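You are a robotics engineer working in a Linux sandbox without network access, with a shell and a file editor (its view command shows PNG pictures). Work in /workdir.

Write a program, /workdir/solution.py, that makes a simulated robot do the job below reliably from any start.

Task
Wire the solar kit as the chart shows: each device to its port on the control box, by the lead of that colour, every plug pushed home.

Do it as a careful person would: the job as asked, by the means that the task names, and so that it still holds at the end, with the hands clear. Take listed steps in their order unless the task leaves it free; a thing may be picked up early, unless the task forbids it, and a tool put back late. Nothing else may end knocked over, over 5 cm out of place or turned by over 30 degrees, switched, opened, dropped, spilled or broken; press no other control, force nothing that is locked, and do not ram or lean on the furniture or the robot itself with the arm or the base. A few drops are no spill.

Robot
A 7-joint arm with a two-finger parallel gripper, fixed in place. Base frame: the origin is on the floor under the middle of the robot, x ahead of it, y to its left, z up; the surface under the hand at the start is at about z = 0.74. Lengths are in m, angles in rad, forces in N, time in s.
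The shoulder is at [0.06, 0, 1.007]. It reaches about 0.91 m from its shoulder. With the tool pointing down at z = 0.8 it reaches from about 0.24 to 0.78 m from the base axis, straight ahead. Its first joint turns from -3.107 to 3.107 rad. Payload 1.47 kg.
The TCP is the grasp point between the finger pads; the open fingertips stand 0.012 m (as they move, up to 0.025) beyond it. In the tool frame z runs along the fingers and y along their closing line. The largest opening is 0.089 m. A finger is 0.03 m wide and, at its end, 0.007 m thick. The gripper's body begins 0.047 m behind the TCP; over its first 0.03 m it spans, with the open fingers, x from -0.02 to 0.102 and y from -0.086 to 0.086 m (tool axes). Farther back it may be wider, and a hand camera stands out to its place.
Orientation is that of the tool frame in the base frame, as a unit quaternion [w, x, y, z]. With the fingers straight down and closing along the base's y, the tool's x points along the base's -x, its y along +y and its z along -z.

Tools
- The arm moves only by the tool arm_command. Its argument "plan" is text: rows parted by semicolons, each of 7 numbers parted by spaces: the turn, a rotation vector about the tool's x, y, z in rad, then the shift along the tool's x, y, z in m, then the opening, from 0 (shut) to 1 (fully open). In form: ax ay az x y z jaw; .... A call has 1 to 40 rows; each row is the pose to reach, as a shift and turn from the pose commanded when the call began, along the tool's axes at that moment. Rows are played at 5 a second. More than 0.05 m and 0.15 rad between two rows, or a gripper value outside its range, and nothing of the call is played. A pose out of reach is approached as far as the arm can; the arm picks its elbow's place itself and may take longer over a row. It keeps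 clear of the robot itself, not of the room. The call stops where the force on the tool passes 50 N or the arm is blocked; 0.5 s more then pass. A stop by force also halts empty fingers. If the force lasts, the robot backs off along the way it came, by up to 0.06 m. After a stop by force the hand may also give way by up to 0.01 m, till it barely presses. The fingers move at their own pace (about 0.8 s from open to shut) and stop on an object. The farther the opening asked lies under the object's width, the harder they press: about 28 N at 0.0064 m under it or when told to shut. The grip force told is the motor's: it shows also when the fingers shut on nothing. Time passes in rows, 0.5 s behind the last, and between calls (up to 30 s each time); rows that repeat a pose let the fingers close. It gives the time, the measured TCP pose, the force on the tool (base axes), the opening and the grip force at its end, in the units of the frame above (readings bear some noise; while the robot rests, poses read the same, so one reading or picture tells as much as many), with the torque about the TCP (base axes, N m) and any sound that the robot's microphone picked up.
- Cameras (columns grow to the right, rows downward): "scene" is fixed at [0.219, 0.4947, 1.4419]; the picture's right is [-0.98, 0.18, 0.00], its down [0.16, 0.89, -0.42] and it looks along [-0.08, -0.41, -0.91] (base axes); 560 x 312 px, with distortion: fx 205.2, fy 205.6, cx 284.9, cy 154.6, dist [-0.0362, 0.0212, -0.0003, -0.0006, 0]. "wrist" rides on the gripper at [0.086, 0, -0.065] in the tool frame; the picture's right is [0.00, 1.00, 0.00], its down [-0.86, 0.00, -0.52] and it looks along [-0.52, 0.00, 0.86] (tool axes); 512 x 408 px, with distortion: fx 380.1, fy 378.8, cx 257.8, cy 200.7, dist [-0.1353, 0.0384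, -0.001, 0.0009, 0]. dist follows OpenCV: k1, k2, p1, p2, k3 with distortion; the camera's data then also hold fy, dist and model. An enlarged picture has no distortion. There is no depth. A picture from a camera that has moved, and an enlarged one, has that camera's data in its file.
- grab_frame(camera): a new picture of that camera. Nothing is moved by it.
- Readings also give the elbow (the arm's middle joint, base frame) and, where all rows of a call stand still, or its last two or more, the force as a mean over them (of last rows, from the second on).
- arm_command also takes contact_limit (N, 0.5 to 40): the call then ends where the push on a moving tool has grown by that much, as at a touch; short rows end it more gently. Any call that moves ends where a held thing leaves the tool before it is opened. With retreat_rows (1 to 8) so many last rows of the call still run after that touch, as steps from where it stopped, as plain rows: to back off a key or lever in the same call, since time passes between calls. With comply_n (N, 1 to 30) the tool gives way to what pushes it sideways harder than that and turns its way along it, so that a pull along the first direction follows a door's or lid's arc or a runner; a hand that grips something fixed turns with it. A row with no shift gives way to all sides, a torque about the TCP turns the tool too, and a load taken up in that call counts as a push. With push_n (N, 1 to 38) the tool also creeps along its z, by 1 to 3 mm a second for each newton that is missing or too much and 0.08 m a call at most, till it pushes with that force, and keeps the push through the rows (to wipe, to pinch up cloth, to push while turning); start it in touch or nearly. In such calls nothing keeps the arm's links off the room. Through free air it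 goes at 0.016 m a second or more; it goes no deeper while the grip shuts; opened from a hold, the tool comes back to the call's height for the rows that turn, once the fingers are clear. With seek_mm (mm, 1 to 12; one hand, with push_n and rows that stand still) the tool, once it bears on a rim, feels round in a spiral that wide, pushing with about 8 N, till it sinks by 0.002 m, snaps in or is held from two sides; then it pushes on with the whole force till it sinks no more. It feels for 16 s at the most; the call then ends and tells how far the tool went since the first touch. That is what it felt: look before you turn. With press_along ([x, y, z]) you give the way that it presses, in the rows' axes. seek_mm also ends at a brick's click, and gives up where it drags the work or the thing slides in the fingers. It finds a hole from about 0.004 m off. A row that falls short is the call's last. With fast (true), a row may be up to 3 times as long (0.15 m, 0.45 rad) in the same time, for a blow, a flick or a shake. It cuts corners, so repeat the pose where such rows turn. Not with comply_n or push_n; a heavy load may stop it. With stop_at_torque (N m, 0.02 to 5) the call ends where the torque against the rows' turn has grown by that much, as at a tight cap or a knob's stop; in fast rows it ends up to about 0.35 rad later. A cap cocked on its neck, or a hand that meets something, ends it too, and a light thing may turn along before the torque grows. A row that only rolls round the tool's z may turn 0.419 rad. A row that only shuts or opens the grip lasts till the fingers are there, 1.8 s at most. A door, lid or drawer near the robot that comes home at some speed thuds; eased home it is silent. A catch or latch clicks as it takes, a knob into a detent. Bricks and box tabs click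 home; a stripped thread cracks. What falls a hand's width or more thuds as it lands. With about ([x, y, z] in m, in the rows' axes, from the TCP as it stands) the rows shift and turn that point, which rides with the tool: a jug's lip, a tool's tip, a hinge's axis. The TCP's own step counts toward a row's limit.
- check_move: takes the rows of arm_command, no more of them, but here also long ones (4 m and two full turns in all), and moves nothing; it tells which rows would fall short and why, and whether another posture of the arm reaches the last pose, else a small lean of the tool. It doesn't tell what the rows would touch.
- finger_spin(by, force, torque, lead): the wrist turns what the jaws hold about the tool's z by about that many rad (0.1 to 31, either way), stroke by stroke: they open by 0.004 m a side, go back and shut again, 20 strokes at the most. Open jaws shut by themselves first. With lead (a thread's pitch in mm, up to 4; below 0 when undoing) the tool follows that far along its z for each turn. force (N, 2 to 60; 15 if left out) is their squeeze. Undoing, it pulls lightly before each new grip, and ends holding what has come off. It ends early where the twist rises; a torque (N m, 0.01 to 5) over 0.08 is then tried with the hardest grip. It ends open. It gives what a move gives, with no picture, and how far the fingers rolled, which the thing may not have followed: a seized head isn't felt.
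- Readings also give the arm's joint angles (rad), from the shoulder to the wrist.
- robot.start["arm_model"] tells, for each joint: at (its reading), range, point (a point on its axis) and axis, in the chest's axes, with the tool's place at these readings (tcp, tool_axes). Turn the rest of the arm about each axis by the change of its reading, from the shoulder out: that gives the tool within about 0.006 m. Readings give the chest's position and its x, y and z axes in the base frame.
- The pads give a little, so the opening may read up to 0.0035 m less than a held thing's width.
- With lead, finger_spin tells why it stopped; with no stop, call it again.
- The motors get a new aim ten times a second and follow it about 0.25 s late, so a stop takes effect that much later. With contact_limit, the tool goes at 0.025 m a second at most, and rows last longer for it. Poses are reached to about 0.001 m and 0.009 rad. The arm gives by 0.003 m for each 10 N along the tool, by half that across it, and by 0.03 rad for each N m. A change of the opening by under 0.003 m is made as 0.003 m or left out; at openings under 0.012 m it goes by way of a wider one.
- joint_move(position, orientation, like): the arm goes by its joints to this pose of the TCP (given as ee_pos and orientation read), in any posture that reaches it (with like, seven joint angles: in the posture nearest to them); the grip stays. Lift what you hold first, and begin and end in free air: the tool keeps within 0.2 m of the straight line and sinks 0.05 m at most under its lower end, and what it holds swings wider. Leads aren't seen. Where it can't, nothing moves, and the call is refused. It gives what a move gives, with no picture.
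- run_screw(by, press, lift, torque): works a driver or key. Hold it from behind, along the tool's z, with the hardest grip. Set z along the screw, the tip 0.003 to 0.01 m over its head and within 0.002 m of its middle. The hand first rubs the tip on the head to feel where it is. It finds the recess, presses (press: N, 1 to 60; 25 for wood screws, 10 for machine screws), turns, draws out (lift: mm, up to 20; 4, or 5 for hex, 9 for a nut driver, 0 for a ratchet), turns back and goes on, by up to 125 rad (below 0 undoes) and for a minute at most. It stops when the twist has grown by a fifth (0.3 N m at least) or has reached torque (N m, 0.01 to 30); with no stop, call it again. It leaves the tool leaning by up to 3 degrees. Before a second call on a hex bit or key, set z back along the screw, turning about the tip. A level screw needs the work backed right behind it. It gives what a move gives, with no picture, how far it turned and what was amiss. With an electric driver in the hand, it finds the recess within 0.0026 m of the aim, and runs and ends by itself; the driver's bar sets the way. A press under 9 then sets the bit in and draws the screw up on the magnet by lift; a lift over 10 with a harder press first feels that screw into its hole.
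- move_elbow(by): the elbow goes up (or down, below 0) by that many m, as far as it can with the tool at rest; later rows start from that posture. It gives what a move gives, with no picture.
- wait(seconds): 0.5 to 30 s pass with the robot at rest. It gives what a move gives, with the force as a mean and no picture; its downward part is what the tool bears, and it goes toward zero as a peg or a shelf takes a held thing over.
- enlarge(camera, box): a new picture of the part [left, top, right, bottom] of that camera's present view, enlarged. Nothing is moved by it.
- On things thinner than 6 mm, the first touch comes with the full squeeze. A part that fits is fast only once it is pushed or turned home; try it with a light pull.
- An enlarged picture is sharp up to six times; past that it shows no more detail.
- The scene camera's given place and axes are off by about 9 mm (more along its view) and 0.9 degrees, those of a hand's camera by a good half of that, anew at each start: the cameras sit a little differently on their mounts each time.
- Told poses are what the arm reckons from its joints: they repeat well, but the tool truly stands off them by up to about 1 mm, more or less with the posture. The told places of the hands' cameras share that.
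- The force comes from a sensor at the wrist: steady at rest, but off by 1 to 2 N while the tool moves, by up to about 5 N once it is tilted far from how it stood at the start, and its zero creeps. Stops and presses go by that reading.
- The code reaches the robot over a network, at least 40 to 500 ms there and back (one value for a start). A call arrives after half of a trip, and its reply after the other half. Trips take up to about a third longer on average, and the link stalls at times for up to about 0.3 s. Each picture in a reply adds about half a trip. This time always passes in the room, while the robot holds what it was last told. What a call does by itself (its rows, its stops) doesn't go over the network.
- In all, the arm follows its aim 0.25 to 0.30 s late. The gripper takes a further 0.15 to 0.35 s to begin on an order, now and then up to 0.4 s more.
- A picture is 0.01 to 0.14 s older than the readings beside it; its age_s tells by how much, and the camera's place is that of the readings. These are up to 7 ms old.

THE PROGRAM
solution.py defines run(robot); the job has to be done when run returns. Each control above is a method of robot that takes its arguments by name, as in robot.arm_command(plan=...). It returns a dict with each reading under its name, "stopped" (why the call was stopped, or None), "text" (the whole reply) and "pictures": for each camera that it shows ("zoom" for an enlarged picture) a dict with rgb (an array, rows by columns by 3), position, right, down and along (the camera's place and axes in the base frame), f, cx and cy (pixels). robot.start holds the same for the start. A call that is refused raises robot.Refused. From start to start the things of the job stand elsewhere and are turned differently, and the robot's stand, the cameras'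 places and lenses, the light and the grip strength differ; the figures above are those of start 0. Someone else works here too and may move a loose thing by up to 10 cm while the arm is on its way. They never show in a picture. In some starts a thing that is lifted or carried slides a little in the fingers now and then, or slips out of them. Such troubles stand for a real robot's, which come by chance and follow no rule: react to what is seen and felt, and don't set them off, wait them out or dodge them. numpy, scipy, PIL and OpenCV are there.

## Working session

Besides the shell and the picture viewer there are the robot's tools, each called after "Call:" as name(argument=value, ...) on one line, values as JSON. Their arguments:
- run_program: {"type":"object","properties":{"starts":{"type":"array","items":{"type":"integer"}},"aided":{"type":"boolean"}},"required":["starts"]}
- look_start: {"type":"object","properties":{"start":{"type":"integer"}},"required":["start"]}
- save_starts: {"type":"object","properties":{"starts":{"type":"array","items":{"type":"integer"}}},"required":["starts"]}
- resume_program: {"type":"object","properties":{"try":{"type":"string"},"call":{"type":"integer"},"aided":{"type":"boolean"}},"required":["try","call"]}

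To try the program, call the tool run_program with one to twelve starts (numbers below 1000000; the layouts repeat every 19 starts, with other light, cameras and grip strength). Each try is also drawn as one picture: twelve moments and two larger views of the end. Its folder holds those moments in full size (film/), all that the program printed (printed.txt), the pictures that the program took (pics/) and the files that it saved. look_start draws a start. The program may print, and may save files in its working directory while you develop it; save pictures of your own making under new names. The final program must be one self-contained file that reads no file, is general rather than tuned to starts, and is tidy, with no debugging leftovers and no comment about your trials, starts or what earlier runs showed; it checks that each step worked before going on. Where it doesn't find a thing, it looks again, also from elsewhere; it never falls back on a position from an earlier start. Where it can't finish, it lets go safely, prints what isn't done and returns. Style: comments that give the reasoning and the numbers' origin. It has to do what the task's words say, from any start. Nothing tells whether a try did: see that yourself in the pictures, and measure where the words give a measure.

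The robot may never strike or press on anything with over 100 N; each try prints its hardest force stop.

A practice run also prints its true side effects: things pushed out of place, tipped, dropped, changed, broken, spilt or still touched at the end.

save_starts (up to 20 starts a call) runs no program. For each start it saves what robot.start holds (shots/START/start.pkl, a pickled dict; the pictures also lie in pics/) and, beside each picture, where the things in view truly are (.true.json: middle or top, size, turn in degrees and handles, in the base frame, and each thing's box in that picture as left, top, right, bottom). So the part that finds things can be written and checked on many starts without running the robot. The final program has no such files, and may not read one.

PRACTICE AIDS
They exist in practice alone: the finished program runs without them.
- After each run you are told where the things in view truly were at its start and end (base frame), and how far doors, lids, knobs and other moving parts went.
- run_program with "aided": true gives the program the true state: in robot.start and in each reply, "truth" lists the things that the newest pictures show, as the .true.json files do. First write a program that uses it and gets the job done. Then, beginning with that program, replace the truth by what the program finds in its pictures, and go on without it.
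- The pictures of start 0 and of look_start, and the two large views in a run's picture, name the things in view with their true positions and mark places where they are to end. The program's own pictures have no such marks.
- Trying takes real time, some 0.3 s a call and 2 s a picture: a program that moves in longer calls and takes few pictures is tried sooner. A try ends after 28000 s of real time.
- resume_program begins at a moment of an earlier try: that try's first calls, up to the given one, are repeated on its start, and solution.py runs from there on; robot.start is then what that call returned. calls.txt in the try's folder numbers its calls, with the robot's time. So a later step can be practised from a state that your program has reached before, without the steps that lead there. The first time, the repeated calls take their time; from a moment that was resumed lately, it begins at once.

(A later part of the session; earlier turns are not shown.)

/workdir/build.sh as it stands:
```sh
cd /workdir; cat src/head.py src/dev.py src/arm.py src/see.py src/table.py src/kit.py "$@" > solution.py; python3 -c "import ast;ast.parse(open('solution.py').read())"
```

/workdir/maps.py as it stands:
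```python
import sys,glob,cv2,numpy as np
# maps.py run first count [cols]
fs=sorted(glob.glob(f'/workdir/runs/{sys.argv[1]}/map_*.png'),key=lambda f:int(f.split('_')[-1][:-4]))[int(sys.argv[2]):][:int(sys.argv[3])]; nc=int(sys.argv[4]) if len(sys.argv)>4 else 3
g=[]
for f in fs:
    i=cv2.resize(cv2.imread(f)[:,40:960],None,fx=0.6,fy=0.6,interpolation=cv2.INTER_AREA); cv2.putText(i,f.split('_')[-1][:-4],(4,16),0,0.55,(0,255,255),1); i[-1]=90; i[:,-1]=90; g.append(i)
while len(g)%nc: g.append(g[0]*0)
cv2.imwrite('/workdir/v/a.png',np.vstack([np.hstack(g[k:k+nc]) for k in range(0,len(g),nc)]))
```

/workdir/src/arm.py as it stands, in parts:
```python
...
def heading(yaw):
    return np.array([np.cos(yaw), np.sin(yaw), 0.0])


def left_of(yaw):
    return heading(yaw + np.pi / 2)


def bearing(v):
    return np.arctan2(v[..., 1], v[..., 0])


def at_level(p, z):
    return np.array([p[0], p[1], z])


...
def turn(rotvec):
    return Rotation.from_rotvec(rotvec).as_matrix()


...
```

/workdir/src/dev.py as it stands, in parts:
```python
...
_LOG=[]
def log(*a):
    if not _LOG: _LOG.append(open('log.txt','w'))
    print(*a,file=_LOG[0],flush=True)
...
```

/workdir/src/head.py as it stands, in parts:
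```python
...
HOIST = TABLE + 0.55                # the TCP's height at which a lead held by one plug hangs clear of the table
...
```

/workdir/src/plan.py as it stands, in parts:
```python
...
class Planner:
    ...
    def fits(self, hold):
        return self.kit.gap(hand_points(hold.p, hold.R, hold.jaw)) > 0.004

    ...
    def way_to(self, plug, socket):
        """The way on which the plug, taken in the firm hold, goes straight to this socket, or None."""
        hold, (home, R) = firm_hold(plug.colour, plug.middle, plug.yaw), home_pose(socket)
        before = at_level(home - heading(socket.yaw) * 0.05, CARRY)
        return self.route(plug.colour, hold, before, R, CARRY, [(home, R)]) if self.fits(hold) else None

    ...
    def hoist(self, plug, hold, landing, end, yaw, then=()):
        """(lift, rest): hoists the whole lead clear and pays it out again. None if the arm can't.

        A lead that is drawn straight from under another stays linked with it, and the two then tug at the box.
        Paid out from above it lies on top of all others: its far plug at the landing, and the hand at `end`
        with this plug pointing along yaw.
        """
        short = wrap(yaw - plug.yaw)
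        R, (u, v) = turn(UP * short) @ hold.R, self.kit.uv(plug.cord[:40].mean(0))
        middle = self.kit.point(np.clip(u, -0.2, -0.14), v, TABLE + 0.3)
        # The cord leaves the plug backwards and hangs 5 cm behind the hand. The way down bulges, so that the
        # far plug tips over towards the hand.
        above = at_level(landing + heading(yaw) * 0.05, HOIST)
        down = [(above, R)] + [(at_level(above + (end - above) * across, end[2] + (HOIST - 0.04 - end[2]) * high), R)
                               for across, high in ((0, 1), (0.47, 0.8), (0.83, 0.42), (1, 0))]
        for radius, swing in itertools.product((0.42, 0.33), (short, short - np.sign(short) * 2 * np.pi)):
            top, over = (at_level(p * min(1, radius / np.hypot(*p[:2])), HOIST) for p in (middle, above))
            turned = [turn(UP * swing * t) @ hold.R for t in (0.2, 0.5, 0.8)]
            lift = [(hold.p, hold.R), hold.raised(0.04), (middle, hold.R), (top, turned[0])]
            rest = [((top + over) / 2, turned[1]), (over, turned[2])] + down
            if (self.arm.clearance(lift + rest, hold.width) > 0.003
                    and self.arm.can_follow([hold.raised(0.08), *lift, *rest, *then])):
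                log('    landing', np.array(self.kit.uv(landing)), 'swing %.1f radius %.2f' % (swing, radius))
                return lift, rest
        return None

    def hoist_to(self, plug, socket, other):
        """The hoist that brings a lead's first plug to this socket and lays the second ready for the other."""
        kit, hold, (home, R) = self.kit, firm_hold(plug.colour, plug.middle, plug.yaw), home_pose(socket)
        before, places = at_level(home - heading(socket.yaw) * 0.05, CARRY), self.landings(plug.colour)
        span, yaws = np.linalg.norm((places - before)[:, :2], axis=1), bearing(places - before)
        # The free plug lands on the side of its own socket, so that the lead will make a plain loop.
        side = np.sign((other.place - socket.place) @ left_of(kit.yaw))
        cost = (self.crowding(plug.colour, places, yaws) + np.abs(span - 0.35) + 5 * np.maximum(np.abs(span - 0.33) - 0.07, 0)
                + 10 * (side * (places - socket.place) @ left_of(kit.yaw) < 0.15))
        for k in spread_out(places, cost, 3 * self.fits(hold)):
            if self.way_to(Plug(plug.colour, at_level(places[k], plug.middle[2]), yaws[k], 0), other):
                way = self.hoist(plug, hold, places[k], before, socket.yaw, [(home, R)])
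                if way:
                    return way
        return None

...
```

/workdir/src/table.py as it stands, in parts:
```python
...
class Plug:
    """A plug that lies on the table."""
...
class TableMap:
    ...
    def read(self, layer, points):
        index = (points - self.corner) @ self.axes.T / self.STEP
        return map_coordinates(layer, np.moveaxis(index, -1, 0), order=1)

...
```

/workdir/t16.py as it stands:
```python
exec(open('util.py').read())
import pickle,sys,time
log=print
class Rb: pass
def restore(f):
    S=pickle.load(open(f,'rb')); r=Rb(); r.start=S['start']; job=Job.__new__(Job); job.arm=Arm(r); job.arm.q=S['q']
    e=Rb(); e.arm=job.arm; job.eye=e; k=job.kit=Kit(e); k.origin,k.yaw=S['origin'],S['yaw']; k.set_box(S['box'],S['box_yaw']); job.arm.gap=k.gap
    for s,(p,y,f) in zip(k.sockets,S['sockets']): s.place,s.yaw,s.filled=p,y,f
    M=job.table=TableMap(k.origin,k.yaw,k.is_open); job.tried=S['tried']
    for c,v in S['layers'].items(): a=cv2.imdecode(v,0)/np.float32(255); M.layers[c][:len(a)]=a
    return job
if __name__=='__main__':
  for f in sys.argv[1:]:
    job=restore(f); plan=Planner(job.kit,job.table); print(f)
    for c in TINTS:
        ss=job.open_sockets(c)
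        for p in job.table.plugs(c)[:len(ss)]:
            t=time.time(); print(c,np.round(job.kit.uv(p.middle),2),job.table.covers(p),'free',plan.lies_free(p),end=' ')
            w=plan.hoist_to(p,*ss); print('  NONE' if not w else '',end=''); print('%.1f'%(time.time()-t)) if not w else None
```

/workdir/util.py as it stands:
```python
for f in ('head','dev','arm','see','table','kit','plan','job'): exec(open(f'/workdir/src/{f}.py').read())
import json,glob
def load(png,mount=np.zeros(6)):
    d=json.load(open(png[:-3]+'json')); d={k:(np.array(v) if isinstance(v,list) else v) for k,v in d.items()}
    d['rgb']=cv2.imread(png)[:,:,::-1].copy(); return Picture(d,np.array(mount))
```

```bash
cd /workdir && python3 - <<'E'
def sub(f,a,b):
    s=open(f).read(); assert s.count(a)==1,(f,a,s.count(a)); open(f,'w').write(s.replace(a,b))
s=open('src/plan.py').read()
a=s.index("        # The cord leaves the plug backwards"); b=s.index("        for radius, swing in")
s=s[:a]+'''        # The cord leaves the plug backwards and hangs 4 cm behind the hand. Far out, the hand gets this high only
        # if it leans outwards. The way down bulges, so that the far plug tips over towards the hand.
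        above = at_level(landing + heading(yaw) * 0.04, HOIST)
        lean = -left_of(bearing(above)) * np.clip((np.hypot(*above[:2]) - 0.42) * 5, 0, 0.8)
        down = [(above, turn(lean) @ R)] + [
            (at_level(above + (end - above) * across, end[2] + (HOIST - 0.04 - end[2]) * high), turn(lean * (1 - across)) @ R)
            for across, high in ((0, 1), (0.47, 0.8), (0.83, 0.42), (1, 0))]
'''+s[b:]
open('src/plan.py','w').write(s)
sub('src/plan.py',"np.abs(span - 0.35) + 5 * np.maximum(np.abs(span - 0.33) - 0.07, 0)","np.abs(span - 0.32) + 5 * np.maximum(np.abs(span - 0.31) - 0.08, 0)")
sub('src/plan.py',"3 * self.fits(hold)","5 * self.fits(hold)")
sub('src/plan.py',"""            if self.way_to(Plug(plug.colour, at_level(places[k], plug.middle[2]), yaws[k], 0), other):
""","""            if not self.way_to(Plug(plug.colour, at_level(places[k], plug.middle[2]), yaws[k], 0), other):
                log('x', end='')
            else:
""")
sub('src/dev.py',"def log(*a):","def log(*a,**k):")
E
python3 t16.py $(for s in 1 12 4; do ls runs/023_start$s/state* | head -1; done) | sed 's/free True//; s/set()//; s/  */ /g; s/radius/r/; s/landing//' | cut -c1-80 | paste - -
```

```text
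runs/023_start1/state_032.pkl	yellow [-0.17 -0.05] {'green'}  [-0.14 0.32] swing 2.2 r 0.42
yellow [-0.13 -0.07] {'green'}  [-0.14 0.32] swing 2.2 r 0.42	red [-0.26 -0.15]  [-0.14 0.32] swing 4.2 r 0.42
red [-0.22 -0.13] {'white'}  [-0.14 0.32] swing 4.3 r 0.42	blue [-0.26 0.09]  [-0.24 -0.29] swing 1.8 r 0.42
blue [-0.22 0.09]  [-0.24 -0.29] swing 1.8 r 0.42	green [-0.1 0.1] free False  [-0.24 -0.33] swing 2.1 r 0.42
green [-0.05 0.08] free False NONE0.1	white [-0.03 -0.19] NONE0.1
white [-0.07 -0.17] {'red'}  [-0.24 -0.36] swing -1.0 r 0.42	runs/023_start12/state_034.pkl
yellow [-0.13 -0.07] {'blue'}  [-0.25 0.32] swing 1.1 r 0.42	yellow [-0.09 -0.05] {'blue'}  [-0.25 0.32] swing 1.1 r 0.42
red [-0.28 -0.09]  [-0.24 0.3 ] swing 5.4 r 0.33	red [-0.24 -0.12]  [-0.1 0.26] swing 5.4 r 0.42
blue [-0.22 0.1 ]  [-0.16 -0.24] swing 2.1 r 0.42	blue [-0.26 0.12] free False  [-0.16 -0.24] swing 2.1 r 0.33
green [-0.05 0.15] NONE0.1	green [-0.01 0.15] NONE0.1
white [-0.08 -0.16]  [-0.15 -0.36] swing -1.7 r 0.42	white [-0.13 -0.18]  [-0.15 -0.36] swing -1.8 r 0.42
runs/023_start4/state_032.pkl	yellow [-0.18 0.06] {'blue'} free False  [-0.15 0.32] swing 1.1 r 0.42
yellow [-0.14 0.08] {'green', 'blue'}  [-0.15 0.32] swing 1.1 r 0.42	red [-0.22 -0.14]  [-0.15 0.32] swing 5.3 r 0.42
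red [-0.18 -0.17]  [-0.15 0.32] swing 5.3 r 0.42	blue [-0.27 0.04]  [-0.08 -0.34] swing -4.8 r 0.33
blue [-0.23 0.03] {'yellow'}  [-0.08 -0.34] swing -4.9 r 0.33	green [-0.09 0.01]  [-0.08 -0.36] swing -5.1 r 0.33
green [-0.14 0.03]  [-0.08 -0.36] swing -5.4 r 0.33	white [-0.1 -0.21]  [-0.15 -0.36] swing -0.9 r 0.42
white [-0.07 -0.24]  [-0.15 -0.36] swing -0.9 r 0.42	
```

```bash
cd /workdir && grep -h -A1 REFUSED runs/023*/log.txt | cut -c7-200 | sed 's/  */ /g; s/\([0-9]\.[0-9][0-9]\)[0-9]*/\1/g' | cut -c1-130; grep -h -B3 "rake green" runs/023_start12/log.txt | head -4 | cut -c1-150; python3 maps.py 023_start4 6 9 3; cp v/a.png v/b.png;  python3 maps.py 023_start12 4 9 3; python3 sheet.py 1 1500 v/b.png v/a.png 2>/dev/null || true; cat sheet.py
```

```text
REFUSED [0.35 0.27 1.1 ] [ 2.70 0.66 -2.41 2.12 0.76 1.47 1.79] [ 1.43 -0.46 -0.29 2.16 -0.42 1.21 -2.17]
s ['0.94', '0.96', '0.97', '0.97', '0.93'] [-0.00 0.00 0. ] 5

REFUSED [0.20 0.39 1.1 ] [ 3.72 0.73 -2.57 2.42 0.35 0.78 1.59] [-1.25 0.58 1.90 1.68 -0.47 1.89 -2.83]
 2 [(-0.24, -0.11, 1.0, 1.42), (-0.28, -0.08, 1.0, 1.42)]

REFUSED [0.20 0.39 1.1 ] [ 3.67 0.75 -2.54 2.41 0.40 0.79 1.55] [-0.01 0.46 1.65 1.58 -0.27 1.76 -2.26]
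 2 [(-0.28, -0.08, 1.0, 1.41), (-0.24, -0.11, 1.0, 1.41)]

REFUSED [0.34 0.28 1.1 ] [ 2.75 0.68 -2.42 2.14 0.75 1.42 1.91] [-0.90 0.83 2.26 2.05 -0.73 1.52 -2.46]
REFUSED [0.34 0.29 1.1 ] [ 2.92 0.80 -2.51 2.32 0.84 1.21 2.18 ] [-0.90 0.82 2.26 2.05 -0.73 1.52 -2.46]
s ['0.95', '0.93', '0.93', '0.90', '0.92'] [0.00 0.00 0. ] 5

REFUSED [0.44 0.03 1.1 ] [ 2.44 0.65 -2.46 2.18 0.18 1.21 -2.48] [ 2.91 0.79 -2.93 2.57 0.10 0.70 -3.07]
s ['0.94', '0.93', '0.90', '0.89', '0.87'] [ 0.00 -0.00 0. ] 5
   red 2 [(-0.241, -0.114, 1.0, 1.41), (-0.28, -0.088, 1.0, 1.41)]
   blue 2 [(-0.216, 0.101, -2.0, 1.37), (-0.257, 0.119, -1.9, 1.37)]
   green 2 [(-0.053, 0.146, -1.4, 1.37), (-0.008, 0.151, -1.4, 1.34)]
>> rake green [-0.0525  0.1463]  t 359.1 call 205 real 492
import sys, cv2, numpy as np
# sheet.py ncols width files...
nc=int(sys.argv[1]); W=int(sys.argv[2]); fs=sys.argv[3:]; w=W//nc; h=int(w*0.8); g=[]
for f in fs:
    i=cv2.imread(f); k=min(w/i.shape[1],h/i.shape[0]); i=cv2.resize(i,None,fx=k,fy=k,interpolation=cv2.INTER_AREA)[:h,:w]
    i=(255*(i/255.)**0.75).astype(np.uint8)
    c=np.zeros((h,w,3),np.uint8); c[:i.shape[0],:i.shape[1]]=i
    cv2.putText(c,f.split('/')[-1][:-4],(4,14),0,0.45,(0,255,255),1); g.append(c)
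while len(g)%nc: g.append(np.zeros((h,w,3),np.uint8))
cv2.imwrite('/workdir/v/a.png',np.vstack([np.hstack(g[k:k+nc]) for k in range(0,len(g),nc)]))
```

View /workdir/v/a.png

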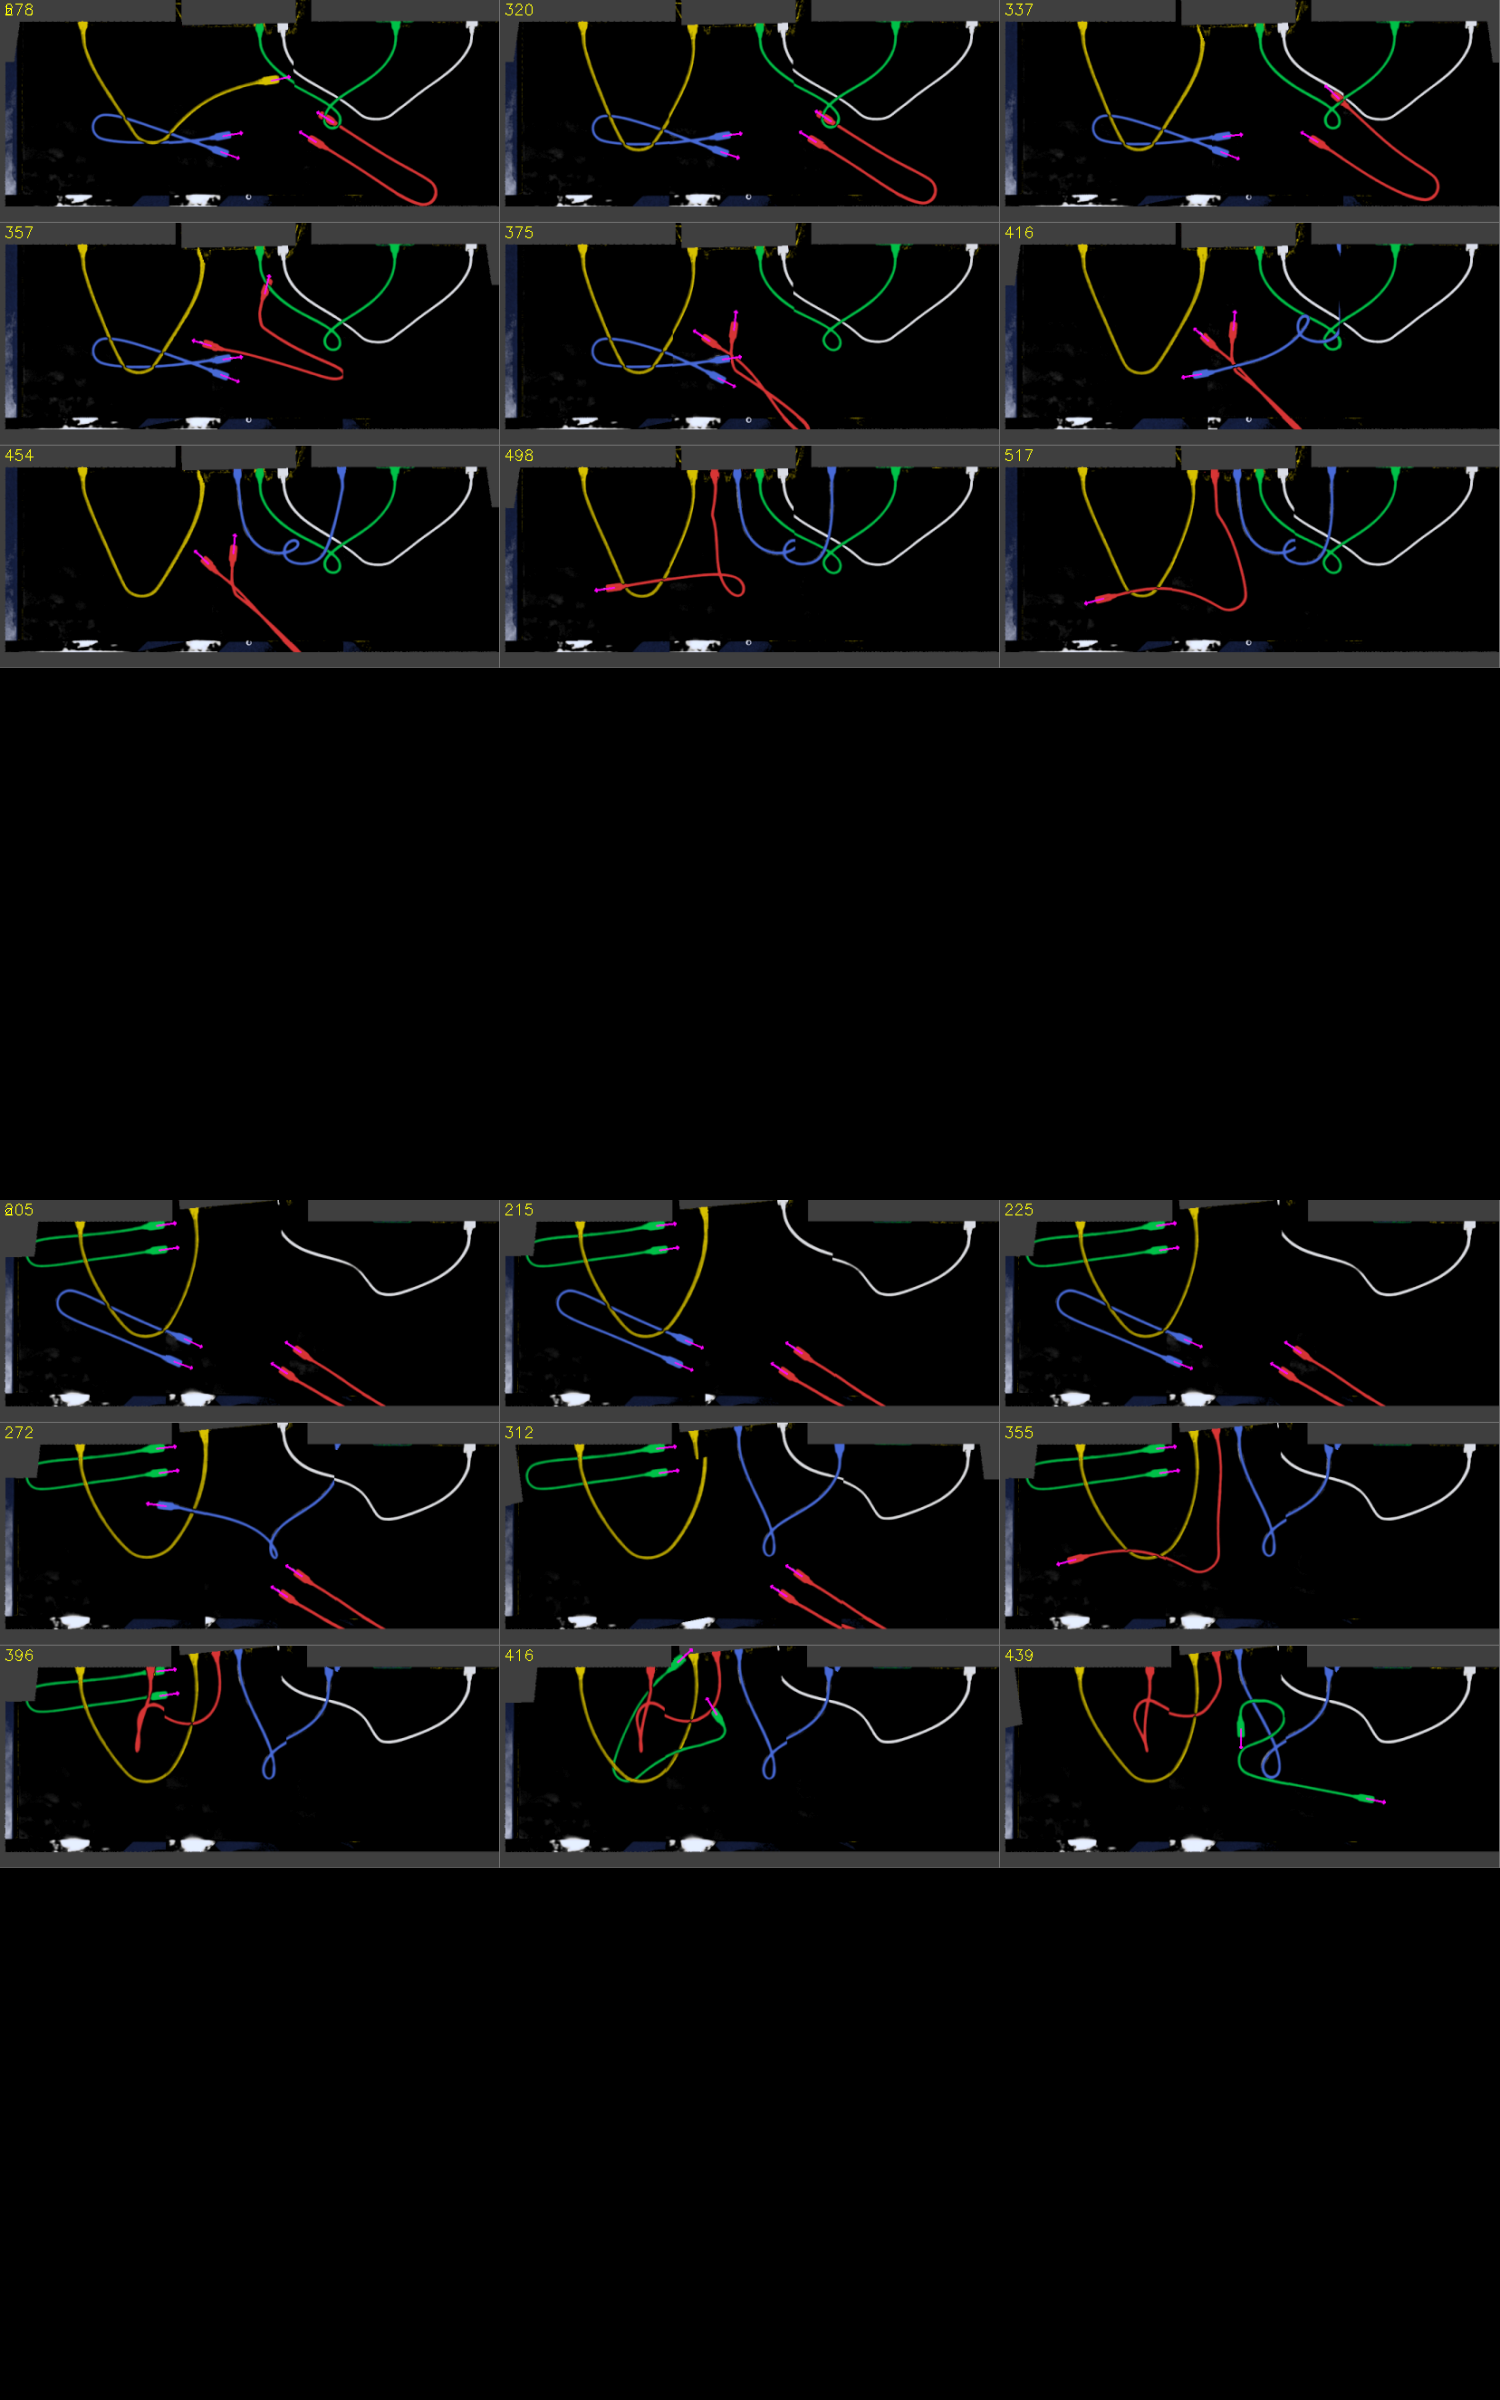

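```bash
cd /workdir && wc -l src/*.py && cat src/head.py src/dev.py src/arm.py
```

```text
  211 src/arm.py
   36 src/dev.py
   51 src/head.py
  296 src/job.py
  251 src/kit.py
  255 src/plan.py
  217 src/see.py
  134 src/table.py
 1451 total
"""Wires the solar kit: five leads, ten plugs, seen with the hand camera alone once the control box is found."""
import itertools
from dataclasses import dataclass, field, replace

import cv2
import numpy as np
from scipy.ndimage import map_coordinates
from scipy.optimize import least_squares, minimize
from scipy.spatial.transform import Rotation

# The chart, in the order of the box's ports from left to right: lead colour, port, device.
CHART = (('yellow', 'SOLAR', 'solar panel'), ('red', 'LAMP 1', 'round lamp'), ('blue', 'LAMP 2', 'tube lamp'),
         ('green', 'FAN', 'desk fan'), ('white', 'USB', 'radio'))
USB_LEAD = 'white'

# The kit's measures (m), taken from enlarged pictures.
TABLE = 0.74
BOX = (0.11, 0.21, 0.105)           # depth, width, height
PORT_PITCH = 0.038
SOCKET_LEVEL = TABLE + 0.035        # the same on the box and on the devices
DEVICE_TOP = 1.0                    # the solar panel's upper edge, with a margin
BOX_BAY = 0.125                     # the lamps' feet leave this much room on either side of the row's middle
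TABLE_FRONT, TABLE_RIGHT, TABLE_LEFT = -0.33, -0.47, 0.42     # the table's edges from the middle of the row
HALF_BODY = 0.014                   # a plug's body is 28 mm long
PIN = 0.009
CORD = 0.004
LEAD_LENGTH = 0.47                  # from body to body

# log(red / green) and log(blue / green) of each lead, less those of the wood: this cancels the colour cast.
TINTS = {'yellow': (0.04, -0.98), 'red': (0.82, 0.07), 'blue': (-0.66, 0.82), 'green': (-0.83, -0.24),
         'white': (-0.14, 0.26)}

# The hand.
FULL_OPENING = 0.089
TIP = 0.025                         # nearly shut fingers end this far beyond the TCP
LEAN = 0.3                          # fingers forward by this much keep the hand off the lamps
GRIP_BACK = 0.012                   # the TCP stands this far behind the middle of a plug's body
CARRY = TABLE + 0.125               # the TCP's height on the way to a socket
HOIST = TABLE + 0.55                # the TCP's height at which a lead held by one plug hangs clear of the table
LEAST_ROOM = 0.04                   # rad that a planned way has to leave to every joint's limit
MAST = np.array([-0.10, 0.18])      # the pole on the robot's stand, which the elbow has to avoid

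UP = np.array([0.0, 0.0, 1.0])


def plug_width(colour):
    return 0.017 if colour == USB_LEAD else 0.013


def plug_height(colour):
    return 0.011 if colour == USB_LEAD else 0.013
import pickle, time
np.set_printoptions(precision=4,suppress=True,linewidth=170)
_LOG=[]
def log(*a,**k):
    if not _LOG: _LOG.append(open('log.txt','w'))
    print(*a,file=_LOG[0],flush=True)
_T0=time.time(); _CALLS=[0]; _TIMES={}
class counted:
    def __init__(s,r): s._r=r
    def __getattr__(s,k):
        v=getattr(s._r,k)
        if k in('start','Refused'): return v
        def f(**a):
            _CALLS[0]+=1; t=time.time(); T=_TIMES.setdefault(k+('+cl' if 'contact_limit' in a else ''),[0,0])
            try: r=v(**a)
            finally: T[0]+=1; T[1]+=time.time()-t
            if 'heard' in r['text']: log('      HEARD',r['text'].split('heard')[1].split('\n')[0],_CALLS[0])
            return r
        return f
def dump_map(job,ranked):
    M=job.table; COL={'yellow':(255,220,0),'red':(255,40,40),'blue':(60,100,255),'green':(0,220,60),'white':(255,255,255)}
    im=np.clip(sum(M.layers[k][...,None]*np.array(COL[k]) for k in COL)*0.8+40*~np.isfinite(M.range)[...,None],0,255).astype(np.uint8)
    px=lambda P:tuple(int(x) for x in ((P-M.corner)@M.axes.T/M.STEP)[::-1])
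    for p in ranked: cv2.arrowedLine(im,px(p.middle),px(p.middle+heading(p.yaw)*0.035),(255,0,255),2)
    cv2.imwrite('map_%03d.png'%_CALLS[0],im[::-1,::-1,::-1])
    k=job.kit; pickle.dump(dict(layers={c:cv2.imencode('.png',np.uint8(v*255))[1] for c,v in M.layers.items()},wood=M.wood,origin=k.origin,yaw=k.yaw,box=k.box,box_yaw=k.box_yaw,mount=job.eye.mount,q=job.arm.q,tried=job.tried,
        sockets=[(s.place,s.yaw,s.filled) for s in k.sockets],start={a:job.arm.robot.start[a] for a in ('arm_model','chest position','chest axes','ee_pos','orientation','joint angles','opening')}),open('state_%03d.pkl'%_CALLS[0],'wb'))
def peek(job,name):
    pic=job.arm.robot.enlarge(camera='scene',box=[300,60,560,260])['pictures']['zoom']['rgb']; cv2.imwrite('peek_%03d_%s.png'%(_CALLS[0],name),pic[:,:,::-1])
def probe(job,name,colour):
    r=job.arm.robot.grab_frame(camera='wrist'); a=job.arm
    T=[t for t in r.get('truth',[]) if t['name']==colour+' plug']
    if not T: return
    t=min(T,key=lambda t:np.linalg.norm(t['centre']-a.p)); h=firm_hold(colour,np.array([0,0,TABLE+plug_height(colour)/2]),0.0)
    nominal=a.p+a.R@h.R.T@(np.array([0,0,TABLE+plug_height(colour)/2])-h.p); yaw=bearing(-a.R[:,0])
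    log('    PROBE',name,np.round((t['centre']-nominal)@turn(UP*yaw)*1e3,1),'yaw',round((t['yaw']-np.degrees(yaw))%180-90),'tilt',t['tilt'],'z',t['foot_top_z'])


def unit(v):
    v = np.asarray(v, float)
    return v / np.linalg.norm(v, axis=-1, keepdims=True)


def heading(yaw):
    return np.array([np.cos(yaw), np.sin(yaw), 0.0])


def left_of(yaw):
    return heading(yaw + np.pi / 2)


def bearing(v):
    return np.arctan2(v[..., 1], v[..., 0])


def at_level(p, z):
    return np.array([p[0], p[1], z])


def wrap(a):
    return (a + np.pi) % (2 * np.pi) - np.pi


def turn(rotvec):
    return Rotation.from_rotvec(rotvec).as_matrix()


def turn_of(R):
    return Rotation.from_matrix(R).as_rotvec()


def from_quat(q):
    return Rotation.from_quat([q[1], q[2], q[3], q[0]]).as_matrix()


def tool(yaw, lean=0.0, roll=0.0):
    return Rotation.from_euler('ZXY', [yaw, roll, -lean]).as_matrix() @ np.diag([-1.0, 1.0, -1.0])


class Kinematics:
    def __init__(self, start):
        m = start['arm_model']
        chest, axes = np.array(start['chest position']), np.array(start['chest axes']).T
        self.at, self.limits = np.array(m['at']), np.array(m['range'])
        self.points = np.array(m['point']) @ axes.T + chest
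        self.axes = unit(np.array(m['axis']) @ axes.T)
        self.tcp = axes @ m['tcp'] + chest
        self.tool = Rotation.from_matrix(axes @ np.array(m['tool_axes']).T).as_matrix()
        self.cross = np.array([np.cross(np.eye(3), a) for a in self.axes])

    def chain(self, Q):
        n = len(Q)
        R, t = np.tile(np.eye(3), (n, 1, 1)), np.zeros((n, 3))
        points, axes = np.empty((n, 7, 3)), np.empty((n, 7, 3))
        for i, K in enumerate(self.cross):
            points[:, i], axes[:, i] = R @ self.points[i] + t, R @ self.axes[i]
            a = (Q[:, i] - self.at[i])[:, None, None]
            R = R @ (np.eye(3) + np.sin(a) * K + (1 - np.cos(a)) * (K @ K))
            t = points[:, i] - R @ self.points[i]
        p = R @ self.tcp + t
        J = np.concatenate([np.cross(axes, p[:, None] - points), axes], 2).transpose(0, 2, 1)
        return p, R @ self.tool, J, points

    def track(self, Q, p, R, steps):
        for k in range(steps + 1):
            now, Rn, J, points = self.chain(Q)
            e = np.c_[p - now, turn_of(R @ Rn.transpose(0, 2, 1))]
            if k == steps:
                return Q, np.abs(e).max(1) < 2e-3, points
            Jt = J.transpose(0, 2, 1)
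            d = (Jt @ np.linalg.solve(J @ Jt + 2e-5 * np.eye(6), e[..., None]))[..., 0]
            Q = Q + d / np.maximum(1, np.abs(d).max(1, keepdims=True) / 0.4)

    def room(self, Q, points):
        joints = np.minimum(Q - self.limits[:, 0], self.limits[:, 1] - Q).min(1)
        elbow = points[:, 3]
        mast = np.linalg.norm(elbow[:, :2] - MAST, axis=1)
        return np.minimum.reduce([joints, (elbow[:, 2] - 1.06) * 4, (mast - 0.13) * 6, (Q[:, 3] - 0.55),
                                  np.full(len(Q), 0.4)])

    def postures(self, p, R):
        az = np.arctan2(p[1], p[0] - 0.06)
        seeds = np.array([[az + a, b, -a, 2.2, 0, 0.7, 0] for a in np.arange(-1.75, 1.8, 0.35)
                          for b in (-0.9, -0.5, -0.2, 0.2, 0.5, 0.9)])
        seeds[:, 6] = wrap(az - np.arctan2(R[1, 0], R[0, 0]))
        Q, ok, _ = self.track(seeds, p, R, 25)
        Q = Q[ok]
        if not len(Q):
            return Q
        null = np.linalg.svd(self.chain(Q)[2])[2][:, -1]
        Q = np.vstack([Q + s * null for s in (-0.4, -0.2, 0, 0.2, 0.4)])
        Q, ok, points = self.track(Q, p, R, 4)
        Q[:, ::2] = wrap(Q[:, ::2])
        # Postures with the shoulder or the wrist turned backwards add nothing, and the way to them leads round the back.
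        plain = (np.abs(Q[:, 0] - az) < 2) & (np.abs(Q[:, 0]) < 2.6) & (np.abs(Q[:, 0] + Q[:, 2] - az) < 1.7) & (np.abs(Q[:, 4]) < 1.9)
        Q = Q[ok & plain & (self.room(Q, points) > 0.02)]
        return Q[np.unique(np.round(Q / 0.15), axis=0, return_index=True)[1]]

    def follow(self, Q, poses):
        room = np.full(len(Q), np.inf)
        for p, R in poses:
            Q, ok, points = self.track(Q, p, R, 2)
            room = np.minimum(room, np.where(ok, self.room(Q, points), -1))
        return Q, room


def between(p, R, way, step=0.04, swing=0.13):
    out = []
    for p1, R1 in way:
        rv = turn_of(R.T @ R1)
        n = max(1, int(np.ceil(max(np.linalg.norm(p1 - p) / step, np.linalg.norm(rv) / swing))))
        out += [(p + (p1 - p) * k / n, R @ turn(rv * k / n)) for k in range(1, n + 1)]
        p, R = p1, R1
    return out


def hand_points(p, R, jaw):
    """Corners of the hand's outline: fingertips, finger roots, knuckles, body, camera and the block opposite it."""
    parts = [((-0.015, 0.015), jaw / 2 + 0.007, (0.025,)), ((-0.016, 0.016), jaw / 2 + 0.014, (0.013,)),
             ((-0.007, 0.007), jaw / 2 + 0.051, (-0.043,)), ((-0.02, 0.033), 0.051, (-0.047,)),
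             ((-0.037, 0.037), 0.047, (-0.15,)), ((0.085, 0.112), 0.013, (-0.065, -0.095)),
             ((-0.056,), 0.02, (-0.079, -0.117))]
    return np.vstack([block(x, (-y, y), z) for x, y, z in parts]) @ R.T + p


class Arm:
    """Moves in the base frame. p and R are the tool's place and axes as last measured."""

    def __init__(self, robot):
        self.robot, self.kin = robot, Kinematics(robot.start)
        self.note(robot.start)
        self.jaw = min(self.opening, FULL_OPENING)
        self.gap = lambda points: points[:, 2].min() - DEVICE_TOP

    def note(self, reply):
        self.reply = reply
        self.p, self.R = np.array(reply['ee_pos']), from_quat(reply['orientation'])
        self.q, self.opening = np.array(reply['joint angles']), reply['opening']

    def play(self, poses, jaw=None, **options):
        """Plays poses as rows. True if the last one was reached with no stop."""
        self.jaw = self.jaw if jaw is None else jaw
        while poses:
            part, poses = poses[:40], poses[40:]
            rows = [(*turn_of(self.R.T @ R), *self.R.T @ (p - self.p), self.jaw / FULL_OPENING) for p, R in part]
            self.note(self.robot.arm_command(plan='; '.join(' '.join('%.5f' % v for v in row) for row in rows), **options))
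            if self.reply['stopped'] or np.linalg.norm(self.p - part[-1][0]) > 0.015:
                log('      stop:', str(self.reply['stopped'])[:70], self.p - part[-1][0], np.round(self.reply['ft_force'], 1))
                return False
        return True

    def move(self, way, jaw=None, step=0.035, **options):
        return self.play(between(self.p, self.R, way, step), jaw, **options)

    def shift(self, by, **options):
        return self.move([(self.p + by, self.R)], **options)

    def grip(self, jaw):
        if abs(jaw - self.jaw) > 0.001:
            self.play([(self.p, self.R)], jaw)

    def jump(self, p, R, q):
        x, y, z, w = Rotation.from_matrix(R).as_quat()
        try:
            self.note(self.robot.joint_move(position=[float(v) for v in p], like=[float(v) for v in q],
                                            orientation=[float(v) for v in (w, x, y, z)]))
        except self.robot.Refused:
            log('      REFUSED', p, q, self.q)
            return False
        return np.linalg.norm(self.p - p) < 0.01

    def posture(self, p, R, then=()):
        """(joint angles, room) of the posture at p, R from which the way `then` can be followed."""
        Q = self.kin.postures(p, R)
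        if not len(Q):
            return None, -1.0
        room = self.kin.follow(Q, [(p, R)] + between(p, R, then))[1]
        k = np.argmax(np.minimum(room, 0.22) * 12 - np.abs(Q - self.q).max(1) * 0.3 - 10 * (room < LEAST_ROOM))
        return Q[k], room[k]

    def can_follow(self, way):
        return self.posture(*way[0], way[1:])[1] >= LEAST_ROOM

    def clearance(self, way, jaw):
        """The hand's least distance from all that stands on the table, along a way."""
        return min(self.gap(hand_points(p, R, jaw)) for p, R in [way[0]] + between(*way[0], way[1:], 0.015))

    def path_is_free(self, q):
        p, R, _, _ = self.kin.chain(np.linspace(self.q, q, 25))
        points = [hand_points(*pose, self.jaw) for pose in zip(p, R)]
        gaps = np.array([min(self.gap(hand), hand[:, 2].min() - TABLE - 0.02) for hand in points])
        return gaps.min() > min(0.03, gaps[0] - 0.004, gaps[-1] - 0.004)

    def reach(self, p, R, then=()):
        """Takes the empty hand to p, R by its joints, by way of the open air if need be."""
        q, room = self.posture(p, R, then)
        log('      reach', p, 'room %.2f' % room, q) if room < 0.05 else None
        if q is None:
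            return False
        if self.path_is_free(q) and self.jump(p, R, q):
            return True
        self.move([(aloft(self.p), self.R)])
        return self.jump(aloft(p), R, self.kin.track(q[None], aloft(p), R, 8)[0][0]) and self.jump(p, R, q)


def aloft(p):
    return np.r_[unit(p[:2]) * np.clip(np.hypot(*p[:2]), 0.36, 0.45), max(p[2], 1.1)]
```

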